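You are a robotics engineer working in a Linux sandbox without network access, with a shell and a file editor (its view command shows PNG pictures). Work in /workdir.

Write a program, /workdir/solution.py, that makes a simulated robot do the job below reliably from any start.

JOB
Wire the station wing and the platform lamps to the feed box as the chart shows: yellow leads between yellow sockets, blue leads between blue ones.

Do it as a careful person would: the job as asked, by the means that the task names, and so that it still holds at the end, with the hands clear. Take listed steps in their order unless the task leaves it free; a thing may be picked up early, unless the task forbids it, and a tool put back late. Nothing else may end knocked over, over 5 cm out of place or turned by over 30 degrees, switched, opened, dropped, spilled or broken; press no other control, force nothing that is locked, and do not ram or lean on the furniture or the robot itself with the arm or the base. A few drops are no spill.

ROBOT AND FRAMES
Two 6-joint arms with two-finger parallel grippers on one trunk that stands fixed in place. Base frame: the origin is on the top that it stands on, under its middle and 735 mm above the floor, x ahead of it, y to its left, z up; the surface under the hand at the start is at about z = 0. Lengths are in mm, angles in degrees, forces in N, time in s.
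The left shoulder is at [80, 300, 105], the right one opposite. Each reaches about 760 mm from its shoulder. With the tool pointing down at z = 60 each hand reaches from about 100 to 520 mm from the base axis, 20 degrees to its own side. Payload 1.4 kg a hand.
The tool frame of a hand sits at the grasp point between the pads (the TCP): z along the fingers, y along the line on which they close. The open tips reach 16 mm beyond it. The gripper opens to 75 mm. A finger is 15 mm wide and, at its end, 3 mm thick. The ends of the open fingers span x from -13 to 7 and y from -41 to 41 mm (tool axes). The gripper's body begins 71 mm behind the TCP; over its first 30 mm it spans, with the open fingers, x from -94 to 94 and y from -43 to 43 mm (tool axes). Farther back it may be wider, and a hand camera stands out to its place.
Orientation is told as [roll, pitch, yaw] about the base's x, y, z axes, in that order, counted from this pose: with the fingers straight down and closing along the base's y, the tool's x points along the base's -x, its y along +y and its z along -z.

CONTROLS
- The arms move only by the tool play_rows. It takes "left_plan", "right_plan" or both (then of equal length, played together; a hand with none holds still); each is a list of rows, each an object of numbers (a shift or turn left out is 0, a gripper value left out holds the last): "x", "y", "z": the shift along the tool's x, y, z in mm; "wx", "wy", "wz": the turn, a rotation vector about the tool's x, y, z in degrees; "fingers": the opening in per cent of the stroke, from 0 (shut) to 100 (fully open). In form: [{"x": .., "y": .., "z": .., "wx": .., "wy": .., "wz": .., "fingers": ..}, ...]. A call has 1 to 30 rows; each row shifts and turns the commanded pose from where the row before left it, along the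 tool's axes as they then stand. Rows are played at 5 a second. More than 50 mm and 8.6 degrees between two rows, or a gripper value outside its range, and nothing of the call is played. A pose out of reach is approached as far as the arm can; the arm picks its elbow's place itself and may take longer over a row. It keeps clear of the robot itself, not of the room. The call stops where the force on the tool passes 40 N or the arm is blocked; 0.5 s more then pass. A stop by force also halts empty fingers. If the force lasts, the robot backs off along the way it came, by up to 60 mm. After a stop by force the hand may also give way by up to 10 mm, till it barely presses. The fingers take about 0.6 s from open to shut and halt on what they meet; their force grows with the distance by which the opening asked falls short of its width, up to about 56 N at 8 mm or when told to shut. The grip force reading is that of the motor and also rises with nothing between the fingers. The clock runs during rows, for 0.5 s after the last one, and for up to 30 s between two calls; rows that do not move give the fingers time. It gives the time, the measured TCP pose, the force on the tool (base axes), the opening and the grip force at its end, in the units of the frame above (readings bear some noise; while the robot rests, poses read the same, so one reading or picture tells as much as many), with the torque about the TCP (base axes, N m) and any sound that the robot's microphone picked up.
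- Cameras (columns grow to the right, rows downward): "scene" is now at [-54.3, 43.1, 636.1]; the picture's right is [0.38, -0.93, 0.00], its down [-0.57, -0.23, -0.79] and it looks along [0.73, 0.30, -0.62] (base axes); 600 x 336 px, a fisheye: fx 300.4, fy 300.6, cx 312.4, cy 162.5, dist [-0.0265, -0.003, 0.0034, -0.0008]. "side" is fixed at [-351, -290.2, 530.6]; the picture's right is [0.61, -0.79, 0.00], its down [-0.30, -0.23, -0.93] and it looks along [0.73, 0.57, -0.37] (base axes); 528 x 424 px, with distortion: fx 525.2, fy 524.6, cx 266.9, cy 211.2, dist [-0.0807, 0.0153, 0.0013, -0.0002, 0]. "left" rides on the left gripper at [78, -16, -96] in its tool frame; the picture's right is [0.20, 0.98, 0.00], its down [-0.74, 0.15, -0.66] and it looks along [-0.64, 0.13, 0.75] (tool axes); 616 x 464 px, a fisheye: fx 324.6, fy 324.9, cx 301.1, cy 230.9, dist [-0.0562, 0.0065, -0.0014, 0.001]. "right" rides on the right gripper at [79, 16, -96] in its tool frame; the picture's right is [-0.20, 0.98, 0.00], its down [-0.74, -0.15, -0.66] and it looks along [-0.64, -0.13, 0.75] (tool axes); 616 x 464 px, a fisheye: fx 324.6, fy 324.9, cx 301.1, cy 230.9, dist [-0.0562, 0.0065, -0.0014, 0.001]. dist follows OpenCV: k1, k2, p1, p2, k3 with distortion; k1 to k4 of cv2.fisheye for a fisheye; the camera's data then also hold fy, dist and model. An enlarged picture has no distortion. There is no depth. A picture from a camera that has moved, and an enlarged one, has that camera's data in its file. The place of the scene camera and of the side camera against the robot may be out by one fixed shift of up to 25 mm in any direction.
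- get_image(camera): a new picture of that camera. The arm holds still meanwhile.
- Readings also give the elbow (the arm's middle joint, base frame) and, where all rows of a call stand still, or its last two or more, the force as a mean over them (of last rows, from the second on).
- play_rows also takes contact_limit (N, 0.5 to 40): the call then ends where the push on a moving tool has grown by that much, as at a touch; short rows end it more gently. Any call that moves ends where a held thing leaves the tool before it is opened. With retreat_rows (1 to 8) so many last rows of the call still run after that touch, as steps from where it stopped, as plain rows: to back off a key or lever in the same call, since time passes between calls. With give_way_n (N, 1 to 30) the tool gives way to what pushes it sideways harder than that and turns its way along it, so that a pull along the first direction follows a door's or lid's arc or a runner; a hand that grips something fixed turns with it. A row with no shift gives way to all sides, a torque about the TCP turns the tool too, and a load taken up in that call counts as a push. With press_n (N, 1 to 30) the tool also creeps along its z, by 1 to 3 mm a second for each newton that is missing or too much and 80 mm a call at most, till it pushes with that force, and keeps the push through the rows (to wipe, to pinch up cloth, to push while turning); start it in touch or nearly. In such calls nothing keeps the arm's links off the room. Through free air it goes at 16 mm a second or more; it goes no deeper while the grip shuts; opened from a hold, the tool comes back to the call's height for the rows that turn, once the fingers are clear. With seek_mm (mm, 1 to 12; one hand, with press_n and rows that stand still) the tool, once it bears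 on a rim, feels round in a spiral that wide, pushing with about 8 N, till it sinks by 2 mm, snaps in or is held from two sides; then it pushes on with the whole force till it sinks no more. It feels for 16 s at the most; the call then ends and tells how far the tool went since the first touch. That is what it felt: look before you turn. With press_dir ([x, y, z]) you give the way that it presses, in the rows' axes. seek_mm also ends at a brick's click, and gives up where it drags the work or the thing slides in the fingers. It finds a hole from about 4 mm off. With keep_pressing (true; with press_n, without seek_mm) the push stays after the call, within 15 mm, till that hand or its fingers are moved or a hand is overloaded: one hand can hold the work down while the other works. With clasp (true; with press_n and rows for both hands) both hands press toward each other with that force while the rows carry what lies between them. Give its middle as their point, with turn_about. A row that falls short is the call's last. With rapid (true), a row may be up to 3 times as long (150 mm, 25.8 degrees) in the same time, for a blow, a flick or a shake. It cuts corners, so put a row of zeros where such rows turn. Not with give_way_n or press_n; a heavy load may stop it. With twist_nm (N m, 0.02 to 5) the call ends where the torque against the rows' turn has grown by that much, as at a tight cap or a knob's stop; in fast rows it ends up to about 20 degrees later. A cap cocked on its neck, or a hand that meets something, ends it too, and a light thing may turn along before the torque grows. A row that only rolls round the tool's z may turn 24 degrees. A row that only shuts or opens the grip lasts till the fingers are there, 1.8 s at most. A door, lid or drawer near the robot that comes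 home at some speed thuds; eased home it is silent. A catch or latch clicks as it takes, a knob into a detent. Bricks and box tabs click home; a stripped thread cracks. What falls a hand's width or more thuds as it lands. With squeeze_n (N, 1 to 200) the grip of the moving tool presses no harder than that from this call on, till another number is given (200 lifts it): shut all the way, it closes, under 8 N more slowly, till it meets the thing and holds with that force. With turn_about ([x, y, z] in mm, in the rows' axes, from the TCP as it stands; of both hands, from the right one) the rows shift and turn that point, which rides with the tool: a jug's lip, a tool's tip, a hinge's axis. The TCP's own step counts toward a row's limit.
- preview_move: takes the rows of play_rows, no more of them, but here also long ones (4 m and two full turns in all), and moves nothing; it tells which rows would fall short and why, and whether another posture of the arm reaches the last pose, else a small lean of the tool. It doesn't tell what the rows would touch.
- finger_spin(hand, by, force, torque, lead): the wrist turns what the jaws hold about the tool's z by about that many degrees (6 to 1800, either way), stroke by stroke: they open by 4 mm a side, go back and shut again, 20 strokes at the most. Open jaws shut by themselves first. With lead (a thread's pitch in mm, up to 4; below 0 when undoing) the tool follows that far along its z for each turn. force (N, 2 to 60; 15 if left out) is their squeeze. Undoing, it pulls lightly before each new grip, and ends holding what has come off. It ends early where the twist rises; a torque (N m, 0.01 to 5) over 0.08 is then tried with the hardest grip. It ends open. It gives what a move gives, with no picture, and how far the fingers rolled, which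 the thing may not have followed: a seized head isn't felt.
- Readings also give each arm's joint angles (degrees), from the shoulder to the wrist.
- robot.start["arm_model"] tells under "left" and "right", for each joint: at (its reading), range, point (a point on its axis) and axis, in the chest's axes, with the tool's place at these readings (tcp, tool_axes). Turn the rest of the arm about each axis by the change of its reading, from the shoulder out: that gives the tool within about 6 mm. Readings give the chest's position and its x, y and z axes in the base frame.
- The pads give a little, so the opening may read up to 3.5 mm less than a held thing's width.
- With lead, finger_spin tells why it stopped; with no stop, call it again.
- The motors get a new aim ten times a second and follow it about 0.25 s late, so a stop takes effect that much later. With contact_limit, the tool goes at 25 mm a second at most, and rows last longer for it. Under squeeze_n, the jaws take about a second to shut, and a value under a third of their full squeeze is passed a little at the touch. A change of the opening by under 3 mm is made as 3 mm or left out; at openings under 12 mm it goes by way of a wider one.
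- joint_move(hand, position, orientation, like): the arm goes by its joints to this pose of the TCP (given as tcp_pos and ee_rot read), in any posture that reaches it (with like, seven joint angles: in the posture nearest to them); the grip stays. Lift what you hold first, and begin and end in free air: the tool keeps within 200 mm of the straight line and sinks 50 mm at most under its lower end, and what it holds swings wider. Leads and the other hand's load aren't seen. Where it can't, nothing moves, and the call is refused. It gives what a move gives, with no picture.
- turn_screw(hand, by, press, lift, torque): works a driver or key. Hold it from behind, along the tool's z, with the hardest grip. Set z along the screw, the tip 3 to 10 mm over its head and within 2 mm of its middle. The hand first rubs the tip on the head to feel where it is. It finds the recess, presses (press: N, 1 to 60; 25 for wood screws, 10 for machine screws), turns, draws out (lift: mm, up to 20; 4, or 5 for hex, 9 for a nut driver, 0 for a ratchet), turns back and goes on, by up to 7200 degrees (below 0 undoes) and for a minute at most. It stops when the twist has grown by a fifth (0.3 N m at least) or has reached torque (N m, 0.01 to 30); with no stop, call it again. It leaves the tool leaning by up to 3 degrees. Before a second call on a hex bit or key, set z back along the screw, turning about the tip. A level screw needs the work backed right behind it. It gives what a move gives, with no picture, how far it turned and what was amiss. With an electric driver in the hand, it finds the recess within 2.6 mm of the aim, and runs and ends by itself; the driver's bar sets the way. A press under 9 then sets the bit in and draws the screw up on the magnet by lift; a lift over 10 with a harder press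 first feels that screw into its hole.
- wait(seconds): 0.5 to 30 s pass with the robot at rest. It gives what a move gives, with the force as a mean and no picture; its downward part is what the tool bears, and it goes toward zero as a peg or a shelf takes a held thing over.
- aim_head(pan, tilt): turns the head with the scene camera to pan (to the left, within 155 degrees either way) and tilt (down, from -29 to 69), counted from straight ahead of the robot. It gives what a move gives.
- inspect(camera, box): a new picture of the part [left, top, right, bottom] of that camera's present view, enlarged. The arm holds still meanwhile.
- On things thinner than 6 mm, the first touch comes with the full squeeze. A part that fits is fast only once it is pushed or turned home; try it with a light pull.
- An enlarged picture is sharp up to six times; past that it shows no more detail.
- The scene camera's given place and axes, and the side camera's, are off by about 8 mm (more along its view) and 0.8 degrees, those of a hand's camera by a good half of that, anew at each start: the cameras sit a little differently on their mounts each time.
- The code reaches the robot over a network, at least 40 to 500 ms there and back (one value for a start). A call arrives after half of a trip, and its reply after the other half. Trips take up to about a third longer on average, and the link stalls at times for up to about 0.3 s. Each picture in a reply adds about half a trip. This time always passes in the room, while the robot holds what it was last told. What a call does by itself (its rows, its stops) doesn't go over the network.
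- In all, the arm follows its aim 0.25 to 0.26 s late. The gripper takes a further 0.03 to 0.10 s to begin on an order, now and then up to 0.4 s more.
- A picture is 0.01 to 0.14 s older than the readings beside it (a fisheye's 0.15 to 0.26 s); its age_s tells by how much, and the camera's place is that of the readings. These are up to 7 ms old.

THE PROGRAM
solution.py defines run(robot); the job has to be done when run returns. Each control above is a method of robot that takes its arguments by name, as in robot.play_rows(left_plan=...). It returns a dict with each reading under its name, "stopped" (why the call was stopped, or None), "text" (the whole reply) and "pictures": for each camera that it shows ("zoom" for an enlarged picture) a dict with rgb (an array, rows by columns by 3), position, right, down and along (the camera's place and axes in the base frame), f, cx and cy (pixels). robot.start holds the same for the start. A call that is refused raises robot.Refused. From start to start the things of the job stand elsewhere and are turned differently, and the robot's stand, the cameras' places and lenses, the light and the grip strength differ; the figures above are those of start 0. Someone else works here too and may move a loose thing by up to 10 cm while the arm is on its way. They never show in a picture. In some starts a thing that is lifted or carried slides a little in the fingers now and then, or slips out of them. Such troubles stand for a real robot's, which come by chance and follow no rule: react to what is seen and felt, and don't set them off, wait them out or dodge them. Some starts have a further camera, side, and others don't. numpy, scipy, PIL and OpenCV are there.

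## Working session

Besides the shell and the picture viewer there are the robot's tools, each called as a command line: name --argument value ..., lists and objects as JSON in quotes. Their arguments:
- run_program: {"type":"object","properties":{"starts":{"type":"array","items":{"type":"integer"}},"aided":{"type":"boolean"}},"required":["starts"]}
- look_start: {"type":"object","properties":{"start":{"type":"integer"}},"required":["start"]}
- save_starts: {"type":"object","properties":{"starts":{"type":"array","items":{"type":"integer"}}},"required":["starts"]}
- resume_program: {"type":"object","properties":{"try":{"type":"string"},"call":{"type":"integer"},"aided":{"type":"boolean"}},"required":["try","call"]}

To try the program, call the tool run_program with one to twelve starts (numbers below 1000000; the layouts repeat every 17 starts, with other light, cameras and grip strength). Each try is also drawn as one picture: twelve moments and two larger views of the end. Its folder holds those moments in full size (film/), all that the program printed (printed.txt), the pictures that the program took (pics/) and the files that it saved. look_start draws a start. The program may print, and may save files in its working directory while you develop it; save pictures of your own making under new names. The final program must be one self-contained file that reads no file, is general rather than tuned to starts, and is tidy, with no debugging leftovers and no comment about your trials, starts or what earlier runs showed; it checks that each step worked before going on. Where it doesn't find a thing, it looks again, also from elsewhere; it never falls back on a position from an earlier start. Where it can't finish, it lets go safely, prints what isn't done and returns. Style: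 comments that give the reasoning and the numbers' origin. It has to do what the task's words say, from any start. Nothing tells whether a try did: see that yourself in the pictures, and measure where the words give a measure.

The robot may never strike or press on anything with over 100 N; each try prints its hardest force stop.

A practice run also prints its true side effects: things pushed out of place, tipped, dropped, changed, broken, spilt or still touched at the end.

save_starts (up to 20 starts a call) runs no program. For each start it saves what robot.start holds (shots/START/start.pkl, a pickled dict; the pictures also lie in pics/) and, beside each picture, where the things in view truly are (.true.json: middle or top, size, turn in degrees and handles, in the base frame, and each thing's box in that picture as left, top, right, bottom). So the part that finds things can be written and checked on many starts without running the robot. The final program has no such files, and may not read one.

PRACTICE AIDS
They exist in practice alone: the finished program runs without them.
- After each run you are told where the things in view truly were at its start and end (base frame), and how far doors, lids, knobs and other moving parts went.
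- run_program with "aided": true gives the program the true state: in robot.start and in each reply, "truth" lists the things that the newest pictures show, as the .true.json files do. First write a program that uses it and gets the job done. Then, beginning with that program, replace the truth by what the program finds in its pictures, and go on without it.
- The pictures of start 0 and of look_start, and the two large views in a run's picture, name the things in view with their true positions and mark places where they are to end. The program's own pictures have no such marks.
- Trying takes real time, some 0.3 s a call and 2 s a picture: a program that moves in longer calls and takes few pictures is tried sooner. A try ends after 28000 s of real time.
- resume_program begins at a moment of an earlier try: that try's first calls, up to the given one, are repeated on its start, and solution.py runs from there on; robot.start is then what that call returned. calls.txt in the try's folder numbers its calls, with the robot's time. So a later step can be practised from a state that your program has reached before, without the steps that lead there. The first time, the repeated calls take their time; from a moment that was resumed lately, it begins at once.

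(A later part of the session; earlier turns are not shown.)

```bash
cd /workdir && ls && wc -l src/*.py && cat src/p1_geometry.py
```

```text
build.py
cal0.pkl
cal7.pkl
core.py
fit0.py
pics
runs
shots
solution.py
src
start0
t1.py
t2.py
t3.py
t4.py
t5.py
t6.py
v
   95 src/devlib.py
  127 src/p1_geometry.py
  165 src/p2_board.py
  174 src/p3_arm.py
   82 src/track.py
   57 src/x1.py
    4 src/x_common.py
  704 total
import cv2
import numpy as np
from scipy.ndimage import gaussian_filter1d


# ---------------------------------------------------------------- geometry
# Lengths are in mm and angles in degrees; a pose is a 4 x 4 matrix.

EX, EY, EZ = np.eye(3)
DOWN = np.diag([-1.0, 1.0, -1.0])  # the tool's axes at roll = pitch = yaw = 0


def unit(v):
    v = np.asarray(v, float)
    return v / np.maximum(np.linalg.norm(v, axis=-1, keepdims=True), 1e-12)


def turn(vector):
    """The rotation matrix of a rotation vector."""
    return cv2.Rodrigues(np.radians(np.asarray(vector, float)))[0]


def turn_of(matrix):
    """The rotation vector of a rotation matrix (of less than half a turn)."""
    m = matrix[:3, :3]
    sine = np.array([m[2, 1] - m[1, 2], m[0, 2] - m[2, 0], m[1, 0] - m[0, 1]]) / 2
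    return unit(sine) * np.degrees(np.arctan2(np.linalg.norm(sine), (np.trace(m) - 1) / 2))


def pose(axes=np.eye(3), place=(0, 0, 0)):
    out = np.eye(4)
    out[:3, :3], out[:3, 3] = axes, place
    return out


def inverse(p):
    return pose(p[:3, :3].T, -p[:3, :3].T @ p[:3, 3])


def apply(p, points):
    return np.asarray(points, float) @ p[:3, :3].T + p[:3, 3]


def shifted(p, by):
    return pose(p[:3, :3], p[:3, 3] + by)


def nudged(p, by):
    """The pose turned about its own origin by by[:3] and shifted by by[3:]."""
    return pose(turn(by[:3]) @ p[:3, :3], p[:3, 3] + by[3:])


def difference(a, b):
    """What nudges pose b onto pose a."""
    return np.r_[turn_of(a[:3, :3] @ b[:3, :3].T), a[:3, 3] - b[:3, 3]]


def heading_of(v):
    return np.degrees(np.arctan2(v[1], v[0]))


def towards(heading):
    return np.array([np.cos(np.radians(heading)), np.sin(np.radians(heading)), 0.0])


def wrapped(angle):
    return (angle + 180) % 360 - 180


def jacobian(function, x, step=1e-3):
    value = function(x)
    return value, np.stack([(function(x + d * step) - value) / step for d in np.eye(len(x))], -1)


class Picture:
    """A picture with its lens. `read` is the camera's pose as the robot reports it."""

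    def __init__(self, data):
        self.rgb = data["rgb"].astype(np.float32)
        self.size = np.array(self.rgb.shape[1::-1])
        u, _, v = np.linalg.svd(np.array([data["right"], data["down"], data["along"]], float).T)
        self.read = pose(u @ v, data["position"])
        self.focal = np.array([data["f"], data.get("fy", data["f"])])
        self.centre = np.array([data["cx"], data["cy"]])
        self.fisheye = data["dist"] if data.get("model") == "fisheye" else None

    def _stretch(self, angle):
        k, a2 = self.fisheye, angle * angle
        return 1 + a2 * (k[0] + a2 * (k[1] + a2 * (k[2] + a2 * k[3])))

    def pixels(self, camera, points):
        """Where the points appear if the camera has this pose."""
        p = (np.asarray(points, float) - camera[:3, 3]) @ camera[:3, :3]
        if self.fisheye is None:
            scale = 1 / np.maximum(p[..., 2], 1e-3)
        else:
            radius = np.hypot(p[..., 0], p[..., 1]) + 1e-9
            angle = np.arctan2(radius, p[..., 2])
            scale = angle * self._stretch(angle) / radius
        return p[..., :2] * scale[..., None] * self.focal + self.centre

    def rays(self, camera, pixels):
        p = (np.asarray(pixels, float) - self.centre) / self.focal
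        if self.fisheye is None:
            local = unit(np.concatenate([p, np.ones_like(p[..., :1])], -1))
        else:
            angle = bent = np.linalg.norm(p, axis=-1, keepdims=True)
            for _ in range(8):
                angle = bent / self._stretch(angle)
            local = np.concatenate([unit(p) * np.sin(angle), np.cos(angle)], -1)
        return local @ camera[:3, :3].T

    def shows(self, pixels, border=3):
        return ((pixels > border) & (pixels < self.size - 1 - border)).all(-1)

    def sample(self, pixels, image=None):
        """The colours at a two-dimensional array of pixel places."""
        grid = np.clip(pixels, -10, 10000).astype(np.float32)
        return cv2.remap(self.rgb if image is None else image, grid[..., 0], grid[..., 1],
                         cv2.INTER_LINEAR, borderMode=cv2.BORDER_REPLICATE)

    def box(self, camera, points, least=50):
        """The part of this picture around the points, as `inspect` wants it."""
        p = self.pixels(camera, points).reshape(-1, 2)
        half = np.minimum(np.maximum((p.max(0) - p.min(0)) / 2, least), self.size / 2)
        middle = np.clip((p.max(0) + p.min(0)) / 2, half, self.size - half)
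        return [int(v) for v in np.r_[middle - half, middle + half]]
```

```bash
cd /workdir && cat src/p2_board.py && cat src/p3_arm.py && cat src/x_common.py src/x1.py
```

```text
# ---------------------------------------------------------------- the board
# All work is planned in the board's frame: x to the board's back, y to its left, z up,
# the origin on the table under the middle of the feed box's socket strip.
# The sizes were measured on enlarged pictures of the board.

PITCH, RING, TOP, DECK = 33.5, 8.3, 40.0, 8.0
FRONT, BACK, EDGE, END = -19.5, 25.7, -24.0, 305.0
STRIP, SMALL = 114.0, 37.5
PAIRS = {"STATION WING": 212.0, "LAMPS": 77.0, "TRACK": 0.0, "WING": -77.0, "PLATFORM": -212.0}
RED, GREEN, BLUE = np.eye(3)


def socket_place(pair, colour):
    """In each pair the yellow (+) socket is the left one."""
    return np.array([0, PAIRS[pair] + (PITCH if colour == "yellow" else -PITCH) / 2, TOP])


def socket_boxes():
    return [((FRONT, PAIRS[pair] - half, DECK), (BACK, PAIRS[pair] + half, TOP))
            for pair, half in (("STATION WING", SMALL), ("TRACK", STRIP), ("PLATFORM", SMALL))]


def solids():
    return np.array(socket_boxes() + [
        ((28, -59, 8), (101, 59, 50)),      # the feed box's case
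        ((43, 182, 8), (123, 291, 110)),    # the station
        ((48, -299, 8), (105, -129, 19)),   # the platform
    ], float)


class Edges:
    """Points on a thing's edges, each with the edge's direction, the direction that leads
    out of the thing, and the mix of colour channels that rises on the way out."""

    def __init__(self, rows):
        self.points, self.along, self.out, self.mix = np.array(rows, float).reshape(-1, 4, 3).transpose(1, 0, 2)

    def part(self, keep):
        return Edges(np.stack([self.points, self.along, self.out, self.mix], 1)[keep])

    def in_picture(self, picture, camera):
        """The edge points' pixels and the outward normals there."""
        at = picture.pixels(camera, self.points)
        along = picture.pixels(camera, self.points + 0.05 * self.along) - at
        normal = unit(along[:, ::-1] * [-1, 1])
        out = picture.pixels(camera, self.points + 0.05 * self.out) - at
        return at, normal * np.sign((out * normal).sum(1))[:, None]

    def find(self, picture, camera, reach):
        """Looks across each edge, up to `reach` pixels, for the step in colour that belongs to it.
        Gives the steps' pixels, the normals, which points are in view and which have a step."""
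        at, normal = self.in_picture(picture, camera)
        steps = np.arange(-reach - 3, reach + 4)
        line = at[:, None] + normal[:, None] * steps[:, None]
        aside = (normal[:, ::-1] * [-1.5, 1.5])[:, None]
        colours = sum(picture.sample(line + k * aside) for k in (-1, 0, 1)) / 3
        slope = gaussian_filter1d((colours * self.mix[:, None]).sum(-1), 1.0, axis=1, order=1)[:, 2:-2]
        before, here, after = slope[:, :-2], slope[:, 1:-1], slope[:, 2:]
        steps = steps[3:-3]
        # The cameras' grain makes slopes of up to about 2 levels a pixel. Near steps are preferred.
        merit = np.where((here >= before) & (here > after) & (here > 2.5),
                         np.sqrt(np.abs(here)) / (1 + (steps / (0.6 * reach)) ** 2), 0)
        best = np.arange(len(at)), merit.argmax(1)
        bend = np.minimum(before[best] - 2 * here[best] + after[best], -1e-6)
        offset = steps[best[1]] + np.clip((before[best] - after[best]) / (2 * bend), -1, 1)
        in_view = picture.shows(at)
        return at + normal * offset[:, None], normal, in_view, in_view & (merit[best] > 0)


def edge_line(a, b, out, mix, count):
    a, b = np.array(a, float), np.array(b, float)
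    return [(a + (b - a) * s, unit(b - a), out, mix) for s in np.linspace(0.08, 0.92, count)]


def board_edges(eye):
    """The edges of the white boxes, the socket rings and the board that can be seen from `eye`.
    White has more blue than anything around it, but a blue ring stands out in red."""
    rows = edge_line((EDGE, -END, 0), (EDGE, END, 0), -EZ, BLUE, 60)
    for (x0, y0, z0), (x1, y1, z1) in socket_boxes():
        count = int(8 + (y1 - y0) / 7)
        for x, z, out in ((x0, z1, -EX), (x1, z1, EX), (x0, z0, -EZ)):
            rows += edge_line((x, y0, z), (x, y1, z), out, -BLUE, count)
        for y, out in ((y0, -EY), (y1, EY)):
            rows += edge_line((x0, y, z1), (x1, y, z1), out, -BLUE, 8)
            if out[1] * (eye[1] - y) > 0:
                rows += edge_line((x0, y, z0), (x1, y, z0), -EZ, -BLUE, 6)
                rows += edge_line((x1, y, z0), (x1, y, z1), EX, -BLUE, 6)
            else:
                rows += edge_line((x0, y, z0), (x0, y, z1), out, -BLUE, 8)
    for pair in PAIRS:
        for colour, mix in (("yellow", BLUE), ("blue", RED)):
            rows += [(socket_place(pair, colour) + RING * towards(a), towards(a + 90), towards(a), mix)
                     for a in np.arange(0, 360, 22.5)]
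    edges = Edges(rows)
    return edges.part(~hidden(edges.points, eye))


def hidden(points, eye):
    """Which points have one of the board's solids between them and the eye."""
    sight = eye - points + 1e-9
    blocks = solids()
    a, b = (blocks[:, None, 0] + 0.4 - points) / sight, (blocks[:, None, 1] - 0.4 - points) / sight
    enter, leave = np.minimum(a, b).max(-1), np.maximum(a, b).min(-1)
    return ((leave > enter) & (leave > 0) & (enter < 1)).any(0)


def fit_edges(pictures, edges_from, camera_at, spread, reaches):
    """Finds the parameters x, near 0 within `spread`, at which a thing's edges lie on the pictures'.
    camera_at(x) is the camera's pose in the thing's frame; edges_from(eye) gives the edges.
    Gives x, the information that the pictures hold on x, and the share and number of edges that fit."""
    x, prior = np.zeros(len(spread)), np.diag(1 / np.square(spread, dtype=float))
    for reach in reaches:
        camera = camera_at(x)
        edges = edges_from(camera[:3, 3])
        matches, in_view = [], 0
        for picture in pictures:
            found, normal, seen, good = edges.find(picture, camera, reach)
            matches.append((picture, edges.points[good], found[good], normal[good]))
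            in_view += seen.sum()

        def misses(x):
            camera = camera_at(x)
            return np.concatenate([((p.pixels(camera, points) - found) * normal).sum(1)
                                   for p, points, found, normal in matches])

        scale = max(reach / 4, 0.5)
        for power in (1, 1, 2, 2):
            miss, slope = jacobian(misses, x)
            # Wrong matches lose their weight. Neighbours err alike, so four count as one.
            weight = (1 + (miss / scale) ** 2) ** -power / (4 * scale ** 2)
            information = slope.T @ (slope * weight[:, None])
            x = x - np.linalg.solve(information + prior, slope.T @ (weight * miss) + prior @ x)
    fitting = (np.abs(misses(x)) < 1.2).sum()
    return x, information, fitting / max(in_view, 1), fitting


def sweep_camera(picture, camera, span):
    """Turns the camera by up to `span` to where the board's edges lie best on the picture's."""
    edges = board_edges(camera[:3, 3])
    at, normal = edges.in_picture(picture, camera)
    near = picture.shows(at, -40)
    at, normal, mix = at[near], normal[near], edges.mix[near]
    soft = cv2.GaussianBlur(picture.rgb, (0, 0), 2)
    slopes = np.pad(np.stack([cv2.Sobel(soft, -1, 1, 0), cv2.Sobel(soft, -1, 0, 1)], 2) / 8,
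                    ((1, 1), (1, 1), (0, 0), (0, 0)))
    weights = (normal[:, :, None] * mix[:, None]).astype(np.float32)
    rays = picture.rays(np.eye(4), at)
    best = (-1, camera)
    for roll in np.arange(-4.5, 4.6, 1.5):
        for pan in np.arange(-span, span + 0.1, 0.6):
            turns = np.array([turn((tilt, pan, roll)) for tilt in np.arange(-span, span + 0.1, 0.6)])
            place = np.clip(np.round(picture.pixels(np.eye(4), rays @ turns)).astype(int) + 1, 0, picture.size + 1)
            score = np.clip((slopes[place[..., 1], place[..., 0]] * weights).sum((2, 3)), 0, 6).sum(1)
            if score.max() > best[0]:
                best = (score.max(), camera @ pose(turns[score.argmax()]))
    return best[1]


def track_board(pictures, camera, reaches=(12, 8, 5, 3, 3)):
    """The pose of a camera that is roughly at `camera`, from its pictures of the board."""
    x, information, share, count = fit_edges(pictures, board_edges, lambda x: nudged(camera, x),
                                             (3, 3, 3, 15, 15, 15), reaches)
    return nudged(camera, x), information, share, count


# ---------------------------------------------------------------- the left arm
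# The links' sizes are those of robot.start["arm_model"], turned to right angles.

ARM_FOOT = np.array([60.0, 300.0, 105.0])
JOINT_RANGE = np.array([[-148, 173], [-88, 118], [2, 175], [-88, 88], [2, 178], [-118, 118]], float)
WRIST_TO_TCP = np.array([44.0, 0.0, 166.3])
# Friction makes each joint stop this far short of its command, going up and going down.
LAG_UP = np.array([0.42, 0.95, 1.05, 1.4, 1.4, 1.1])
LAG_DOWN = np.array([0.40, 1.35, 1.05, 1.6, 1.4, 1.0])


def chain(q):
    """The joints' axes, a point on each, and the tool's pose, in the base frame."""
    links = (((0, 0, 0), -EZ, 0), ((20, 0, 0), EY, 0), ((0, 0, 264), EY, 90),
             ((245, 0, 60), EY, 90), ((0, 0, -74), EX, 90), ((0, 0, 0), EZ, 0))
    axes, points, frame, place = [], [], np.eye(3), ARM_FOOT
    for angle, (offset, axis, zero) in zip(q, links):
        place = place + frame @ offset
        frame = frame @ turn(axis * (angle - zero))
        axes.append(frame @ axis)
        points.append(place)
    return np.array(axes), np.array(points), pose(frame @ DOWN, place + frame @ DOWN @ WRIST_TO_TCP)


def tool_at(q):
    return chain(q)[2]


def joints_for(tool):
    """The joint angles for a tool pose in the base frame, elbow up; None beyond the arm's reach."""
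    wrist = apply(tool, -WRIST_TO_TCP) - ARM_FOOT
    swing = heading_of(wrist)
    m = turn(-swing * EZ) @ tool[:3, :3] @ DOWN
    pitch, yaw, roll = np.arctan2(m[0, 2], m[2, 2]), np.arcsin(np.clip(-m[1, 2], -1, 1)), np.arctan2(m[1, 0], m[1, 1])
    out, up = np.hypot(wrist[0], wrist[1]) - 20 + 74 * np.sin(pitch), wrist[2] + 74 * np.cos(pitch)
    upper, fore, span = 264.0, np.hypot(245, 60), np.hypot(out, up)
    if not 20 < span < upper + fore:
        return None
    elbow = np.pi - np.arccos((upper ** 2 + fore ** 2 - span ** 2) / (2 * upper * fore)) + np.arctan2(60, 245)
    shoulder = np.arctan2(out, up) - np.arccos((upper ** 2 + span ** 2 - fore ** 2) / (2 * upper * span))
    return np.r_[-swing, np.degrees([shoulder, elbow, pitch + np.pi - shoulder - elbow, yaw + np.pi / 2, roll])]


def joint_room(q):
    """How far the tightest joint is from its end; the stretched elbow (14 degrees) counts as one."""
    return -99 if q is None else min((q - JOINT_RANGE[:, 0]).min(), (JOINT_RANGE[:, 1] - q).min(), (q[2] - 14) / 4)


def weight_torques(q):
    """Roughly the torque (N m) that the arm's weight puts on each joint; only its shape matters."""
    axes, points, tool = chain(q)
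    middles = np.array([(points[1] + points[2]) / 2, (points[2] + points[3]) / 2, (points[3] + points[4]) / 2,
                        points[4], apply(tool, (-40, 0, -95))])
    weights = np.array([13.0, 10.0, 4.5, 4.0, 8.0]) * np.triu(np.ones((6, 5)), -1)
    levers = (weights @ middles - weights.sum(1)[:, None] * points) / 1000
    return axes[:, 1] * levers[:, 0] - axes[:, 0] * levers[:, 1]


class Calibration:
    """Where the hand truly is for given readings: a Kalman filter, fed with the hand camera's
    views of the board. Its state holds each joint's zero error, sag under weight and play,
    the error of the camera's mount and the board's place."""

    ZERO, SAG, PLAY, MOUNT, BOARD = slice(0, 6), slice(6, 12), slice(12, 18), slice(18, 24), slice(24, 28)

    def __init__(self, mount, board):
        self.mount_read, self.board_seen = mount, board
        self.x = np.zeros(28)
        self.x[self.PLAY] = (0.2, 0.05, 0.1, 0.3, 0.3, 0.3)
        self.covariance = np.diag(np.square([1, 1, 1.5, 3, 2.5, 2.5,
                                             1e-3, 0.1, 0.1, 0.5, 0.5, 1e-3,
                                             0.1, 0.08, 0.08, 0.15, 0.15, 0.15,
                                             0.4, 0.4, 0.4, 4, 4, 4,
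                                             15, 15, 1.5, 1.5]))

    def mount(self, x=None):
        return nudged(self.mount_read, (self.x if x is None else x)[self.MOUNT])

    def board(self, x=None):
        """The board's pose in the base frame."""
        b = (self.x if x is None else x)[self.BOARD]
        return nudged(self.board_seen, np.r_[0, 0, b[3], b[:3]])

    def errors(self, q, drive, x=None):
        """True minus read joint angles. `drive` is -1 to 1: which way each motor last pulled."""
        x = self.x if x is None else x
        return x[self.ZERO] + x[self.SAG] * weight_torques(q) - x[self.PLAY] * drive

    def tool(self, q, drive, x=None):
        return inverse(self.board(x)) @ tool_at(q + self.errors(q, drive, x))

    def joints(self, tool, drive=0.0):
        """The readings at which the tool truly has this pose in the board's frame."""
        q = joints_for(self.board() @ tool)
        return None if q is None else q - self.errors(q, drive)

    def learn(self, miss_at, noise, gate=np.inf):
        """Takes in a measurement; miss_at(x) is how far it is from what the state x predicts."""
        x = self.x
        for _ in range(2):
            miss, slope = jacobian(miss_at, x)
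            miss = miss + slope @ (self.x - x)
            spread = slope @ self.covariance @ slope.T + noise
            gain = self.covariance @ slope.T @ np.linalg.inv(spread)
            x = self.x - gain @ miss
        surprise = np.sqrt(miss @ np.linalg.solve(spread, miss))
        if surprise < gate:
            self.x, self.covariance = x, self.covariance - gain @ slope @ self.covariance
        return surprise


def read_tool(reply):
    roll, pitch, yaw = reply["left_ee_rot"]
    return pose(turn(yaw * EZ) @ turn(pitch * EY) @ turn(roll * EX) @ DOWN, reply["left_tcp_pos"])


class Arm:
    """Moves the left arm by its joints, making up for their friction."""

    def __init__(self, robot):
        self.robot = robot
        self.note(robot.start)
        self.command = self.q.copy()

    def note(self, reply):
        self.reply = reply
        self.q = joints_for(read_tool(reply))
        if self.q is None:
            self.q = np.delete(np.array(reply["left_joint angles"], float), 2)
        self.width = reply["left_gripper_width"]
        return reply

    @property
    def drive(self):
        lag = self.command - self.q
        return np.clip(lag / np.where(lag > 0, LAG_UP, LAG_DOWN), -1, 1)

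    def play(self, commands, rest=1, **options):
        """Plays these joint commands, one row each, and `rest` rows that stand still."""
        rows, last = [], tool_at(self.command)
        for q in commands:
            target = tool_at(q)
            step = inverse(last) @ target
            # Well inside the limits of a row, 50 mm and 8.6 degrees.
            parts = int(max(np.linalg.norm(step[:3, 3]) / 48, np.linalg.norm(turn_of(step)) / 8.4)) + 1
            for k in range(parts):
                shift = turn(turn_of(step) * k / parts).T @ step[:3, 3]
                rows.append(dict(zip(("x", "y", "z", "wx", "wy", "wz"),
                                     (np.r_[shift, turn_of(step)] / parts).tolist())))
            last, self.command = target, q
        rows += [{"x": 0}] * rest
        for k in range(0, len(rows), 30):
            if self.note(self.robot.play_rows(left_plan=rows[k:k + 30], **options))["stopped"]:
                return False
        return True

    def follow(self, path, **options):
        """Leads the readings along a path of joint angles: each joint that is to move is commanded
        ahead by its lag, the others keep their command."""
        commands, last, lead = [], self.q, self.command - self.q
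        for q in path:
            step = q - last
            moving = np.abs(step) > 0.07
            ahead = np.where(step > 0, np.maximum(lead, 0.85 * LAG_UP), np.minimum(lead, -0.85 * LAG_DOWN))
            lead = np.where(moving, np.clip(ahead, -1.5 * LAG_DOWN, 1.5 * LAG_UP), lead)
            last = np.where(moving, q, last)
            commands.append(np.clip(last + lead, JOINT_RANGE[:, 0] + 0.3, JOINT_RANGE[:, 1] - 0.3))
        return self.play(commands, **options)

    def grip(self, width, **options):
        self.note(self.robot.play_rows(left_plan=[{"fingers": min(width / 0.75, 100)}], **options))
        return self.width
import pickle
np.set_printoptions(precision=2,suppress=True,linewidth=200)
LOG=open('log.txt','w')
def say(*a): print(*a,file=LOG,flush=True)
def run(robot):
    arm=Arm(robot); wide=Picture(robot.start['pictures']['left'])
    cal=Calibration(inverse(read_tool(robot.start))@wide.read,pose(turn(1.3*EZ),(410.5,82.8,0)))
    keep={}
    def now(): return cal.tool(arm.q,arm.drive)
    def line(T,mm=25,**kw):
        A=now(); d=difference(T,A); n=int(max(np.linalg.norm(d[3:])/mm,np.linalg.norm(d[:3])/7))+1
        q0=arm.q; drive=np.sign(cal.joints(T)-q0)
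        arm.follow([cal.joints(nudged(A,d*k/n),drive) for k in range(1,n+1)],**kw)
        say('line t',arm.reply['t'],difference(now(),T),arm.reply['left_contact_force'],arm.reply['stopped'])
    def fine(T,n=3):
        for k in range(n):
            d=difference(T,now())
            if np.linalg.norm(d[3:])<.6 and np.linalg.norm(d[:3])<.5: break
            want=cal.joints(T,arm.drive)-arm.q; drive=np.where(np.abs(want)>.15,np.sign(want),arm.drive)
            arm.follow([np.where(np.abs(want)>.15,cal.joints(T,drive),arm.q)])
            say('  fine',difference(now(),T),'lag',arm.command-arm.q)
    def swing(T):
        q=cal.joints(T); assert joint_room(q)>1,q
        n=int(max(np.abs(q-arm.q).max()/6,np.linalg.norm(difference(T,now())[3:])/40))+1
        arm.follow([arm.q+(q-arm.q)*k/n for k in range(1,n+1)]); say('swing t',arm.reply['t'],difference(now(),T))
    def look(span=0,tag=None):
        r=robot.get_image(camera='left'); p=Picture(r['pictures']['left']); q,dr=arm.q,arm.drive
        c0=now()@cal.mount(); c=sweep_camera(p,c0,span) if span else c0
        c,info,share,count=track_board([p],c,(12,12,8,5,3,3))
        s=None
        if share>.6 and count>60:
            noise=np.linalg.inv(info+np.eye(6)*1e-3)+np.diag(np.square([.15,.15,.15,.5,.5,.5]))
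            s=cal.learn(lambda x:difference(cal.tool(q,dr,x)@cal.mount(x),c),noise,8)
        say('look',tag,difference(c,c0),round(share,2),count,s,'after',difference(c,now()@cal.mount()))
        if tag: keep[tag]=(r['pictures']['left'],c,now(),cal.mount())
        return c
    def zoom(tag,pts,least=50):
        c=now()@cal.mount(); r=robot.inspect(camera='left',box=wide.box(c,pts,least)); keep[tag]=(r['pictures']['zoom'],c,now(),cal.mount()); return r
    def hand(az,tilt,place,point=(0,0,0)):
        R=turn(az*EZ)@turn(tilt*EY)@DOWN; return pose(R,np.array(place,float)-R@point)
    line(nudged(now(),np.r_[0,-20,0,-70,0,40]))
    for i,T in enumerate([hand(-10,-20,(-100,100,130)),hand(-10,-55,(-70,190,120)),hand(-130,30,(-120,60,110)),hand(-25,-55,(-60,-150,120)),hand(60,30,(-120,-50,110))]):
        swing(T); look(9 if i==0 else 4)
    say('cal',cal.x)
    # the mount's shift as measured on the fingertips
    cal.learn(lambda x:x[21:24]-np.array([-.45,1.0,4.5]),np.eye(3)*.1); look()
    B=inverse(cal.board()); P=apply(B,(230,40,5.6)); h=56-heading_of(cal.board()[:3,0]); G=np.array([-2.8,0,9.6])
    C=P+towards(h)*-4.5
    swing(hand(h+180,33,C+[0,0,45],G)); arm.grip(30); look(tag='hover45'); zoom('hover45z',[C,C+[0,0,40]],70)
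    T=hand(h+180,33,C+[0,0,14],G); line(T); fine(T); look(tag='hover14'); zoom('hover14z',[C],55)
    T=hand(h+180,33,C,G); line(T,4); fine(T); look(tag='down'); zoom('downz',[C],55)
    say('grip',arm.grip(0),arm.reply['left_grasp_force'],arm.reply['left_contact_force']); zoom('closedz',[C],55); say(difference(now(),T))
    line(shifted(T,(0,0,60)),15); r=zoom('liftz',[apply(now(),G)],55); say(arm.width,[t for t in r['truth'] if t['name']=='blue plug'])
    line(shifted(T,(0,0,130)))
    S=socket_place('WING','blue')
    swing(hand(-15,-57,S+[-40,0,95],G)); look(tag='pre')
    for dz in (55,36):
        T=hand(-15,-57,S+[0,0,dz],G); line(T,15); fine(T); look(tag=f'ins{dz}'); r=zoom(f'ins{dz}z',[S,S+[0,0,dz+15]],55); zoom(f'ins{dz}w',[S,S+[0,0,dz]],110)
        say(arm.width,[t for t in r['truth'] if t['name']=='blue plug'], 'socket',apply(cal.board(),S))
    say('cal',cal.x)
    pickle.dump((keep,cal.x,cal.covariance,arm.command),open('out.pkl','wb'))
```

```bash
cd /workdir && cat > t7.py <<'E'
import pickle,numpy as np,cv2
from core import *
keep,x,cov,cmd=pickle.load(open('runs/007_start7/out.pkl','rb'))
def sheet(tags,name,w=520):
    ims=[]
    for t in tags:
        im=keep[t][0]['rgb'].copy()
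        im=cv2.resize(im,(w,int(im.shape[0]*w/im.shape[1])),interpolation=cv2.INTER_AREA)
        c=np.zeros((w,w,3),np.uint8); c[:im.shape[0]]=im[:w]
        cv2.putText(c,t,(5,20),0,.7,(255,0,0),2); ims.append(c)
    while len(ims)%3: ims.append(np.zeros_like(ims[0]))
    cv2.imwrite(name,np.vstack([np.hstack(ims[i:i+3]) for i in range(0,len(ims),3)])[...,::-1])
sheet(['hover45','hover45z','hover14z','downz','closedz','liftz'],'v/a.png')
sheet(['ins55','ins55w','ins55z','ins36','ins36w','ins36z'],'v/b.png')
E
python3 t7.py; cat runs/007_start7/log.txt | cut -c1-220 | tail -45
```

```text
line t 1.6 [ 0.32 -0.27  0.2  -2.65  1.27  2.4 ] [2.3, -0.2, 1.2] None
swing t 3.4 [-0.33 -0.15 -0.34  1.1  -0.25  0.95]
look None [-1.88 -2.75  0.47 -4.77 -3.88 -7.17] 0.95 527 1.6049887837454972 after [-0.01 -0.1  -0.   -0.26  0.03 -0.4 ]
swing t 6.2 [ 0.07  0.21  0.17 -2.52 -0.42  0.94]
look None [ 0.88 -0.45  0.06 -2.67  0.64  1.23] 0.96 419 1.273482419898922 after [ 0.03 -0.01 -0.01 -0.08 -0.08  0.05]
swing t 12.1 [-0.5  -0.23  0.52  0.7   1.08 -1.84]
look None [-0.19 -0.31 -0.01  2.34 -2.22 -0.58] 0.93 393 1.0679999994643652 after [-0.01 -0.13 -0.02 -0.21  0.13 -0.48]
swing t 16.7 [0.67 0.26 0.02 0.49 3.79 0.48]
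look None [ 0.03 -0.54 -0.36 -0.44  3.62  0.04] 0.96 304 2.824387746115699 after [-0.04 -0.44 -0.31 -0.55  1.35 -0.91]
swing t 22.4 [ 0.15 -0.57 -0.51 -0.2   0.17 -1.63]
look None [-0.18  0.06  0.26 -2.06  1.08  0.63] 0.65 287 2.1104522096685017 after [ 0.01 -0.12  0.12 -0.8   0.45  0.03]
cal [-0.38 -0.85  1.28 -4.17 -0.93 -1.02  0.    0.04  0.01  0.08 -0.23 -0.    0.18  0.02  0.18  0.3   0.26  0.28 -0.02  0.06 -0.03  0.01  2.96  1.3  10.9  -0.12 -0.41 -1.2 ]
look None [-0.07  0.23  0.16  0.07  1.06  0.93] 0.64 284 1.7884230125303069 after [-0.04  0.11  0.09 -0.03  0.73  0.53]
swing t 32.1 [-0.59  0.08  0.48 -1.21  0.06 -1.64]
look hover45 [ 0.54 -0.52  0.14 -0.8   1.14 -0.72] 0.96 309 3.0742989457942147 after [ 0.23 -0.52  0.09 -1.06  0.6  -1.31]
line t 34.8 [ 1.66  0.28  0.27 -1.43  9.18  1.67] [-0.4, -0.5, 3.6] None
  fine [ 0.86  0.36 -0.12 -1.64  5.18  1.32] lag [ 0.34  1.95 -1.87 -2.72 -1.15 -0.76]
  fine [-0.59 -0.02 -0.13 -0.32 -1.42  0.84] lag [ 0.3   1.79 -1.65 -2.08 -1.15 -0.8 ]
  fine [-0.54 -0.07 -0.32 -0.01 -1.95  0.44] lag [ 0.27  1.67 -1.59  1.57 -1.24 -0.69]
look hover14 [ 0.   -0.45  0.15 -0.51  1.52 -2.05] 0.95 260 2.302298016711679 after [-0.   -0.49  0.1  -0.57  0.96 -1.83]
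line t 39.9 [ 0.39 -3.34 -0.91  7.64  0.77  8.55] [1.0, -0.4, 1.9] None
  fine [ 1.35 -1.7  -1.34  5.49  2.96  4.45] lag [-0.29  1.62 -1.38 -2.01 -4.22 -0.47]
  fine [ 1.09 -1.34 -0.75  5.47  2.9   4.24] lag [-0.09  1.56 -1.57 -2.57 -3.94  1.27]
  fine [ 0.38 -0.93 -0.1   2.99  1.34  4.15] lag [ 0.52  1.68 -1.46 -2.99 -3.11  1.1 ]
look down [-0.55 -1.06 -0.02 -0.05  0.52 -1.95] 0.94 247 3.4736018732002 after [-0.24 -0.83 -0.03 -0.24  0.57 -1.68]
grip 11.2 52.7 [0.9, 4.3, 3.7]
[ 0.01 -0.54  0.5  -0.14  1.01  3.42]
line t 46.3 [-2.84  0.29  0.65  0.46 -8.15 -9.9 ] [-0.6, -0.8, -1.4] None
11.2 [{'name': 'blue plug', 'centre': [287.0, 173.0, 6.0], 'size': [13.0, 11.0, 49.0], 'yaw': 167.0, 'tilt': 90, 'foot_top_z': [0.0, 11.0]}, {'name': 'blue plug', 'centre': [326.0, 164.0, 6.0], 'size': [13.0, 11.0, 49.0]
line t 48.1 [-17.29  -4.54   0.43  13.64 -59.9  -26.16] [0.8, -0.5, -1.7] None
swing t 53.7 [ 0.58  0.17 -0.37 -2.83 -0.11 -1.08]
look pre [ 0.28 -0.41 -0.35 -2.64  1.1  -2.95] 0.96 351 3.8899293812491322 after [ 0.12 -0.52 -0.2  -1.74  0.86 -1.64]
line t 55.6 [ 0.14 -0.12 -0.11 -0.87  2.82  1.54] [-0.4, -1.3, 0.9] None
  fine [-0.01  0.51  0.07 -1.07  2.09 -3.98] lag [-0.39  1.45 -1.54 -1.49 -0.94  0.74]
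  fine [ 0.09 -0.35 -0.29  0.16 -0.08 -0.06] lag [ 0.36  1.51 -1.91  1.84  1.24 -0.48]
look ins55 [ 0.15 -0.55 -0.08 -1.58  1.25 -1.34] 0.95 318 3.162450519781793 after [ 0.05 -0.51 -0.07 -0.91  0.56 -0.88]
11.2 [{'name': 'blue plug', 'centre': [287.0, 173.0, 6.0], 'size': [13.0, 11.0, 49.0], 'yaw': 167.0, 'tilt': 90, 'foot_top_z': [0.0, 11.0]}, {'name': 'blue plug', 'centre': [326.0, 164.0, 6.0], 'size': [13.0, 11.0, 49.0]
line t 59.3 [ 0.84  0.42 -0.19 -1.18  1.76 -1.1 ] [-2.3, 1.4, 4.2] None
  fine [ 0.75  0.34 -0.17 -1.1   1.68 -1.18] lag [-0.33  1.46  1.17 -3.14 -1.18  1.6 ]
  fine [ 0.48  0.12  0.01 -1.07  1.48 -1.57] lag [-0.38  1.47  0.88 -2.61 -1.33  1.75]
  fine [ 0.53  0.42 -0.03 -1.82  2.02 -3.05] lag [-0.34  1.44 -1.23 -2.76 -1.34  1.64]
look ins36 [-0.19 -0.66 -0.14 -0.04 -0.14 -0.29] 0.91 322 2.8289922207849827 after [-0.12 -0.53 -0.12 -0.07  0.   -0.33]
11.2 [{'name': 'blue plug', 'centre': [287.0, 173.0, 6.0], 'size': [13.0, 11.0, 49.0], 'yaw': 167.0, 'tilt': 90, 'foot_top_z': [0.0, 11.0]}, {'name': 'blue plug', 'centre': [326.0, 164.0, 6.0], 'size': [13.0, 11.0, 49.0]
cal [-0.26 -1.35  1.56 -4.44 -0.75 -1.64  0.    0.09  0.03  0.46 -0.4  -0.    0.18  0.08  0.12  0.15  0.28  0.19  0.19 -0.05 -0.74 -0.24  1.19  3.99 11.06 -0.91 -2.98 -1.19]
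```

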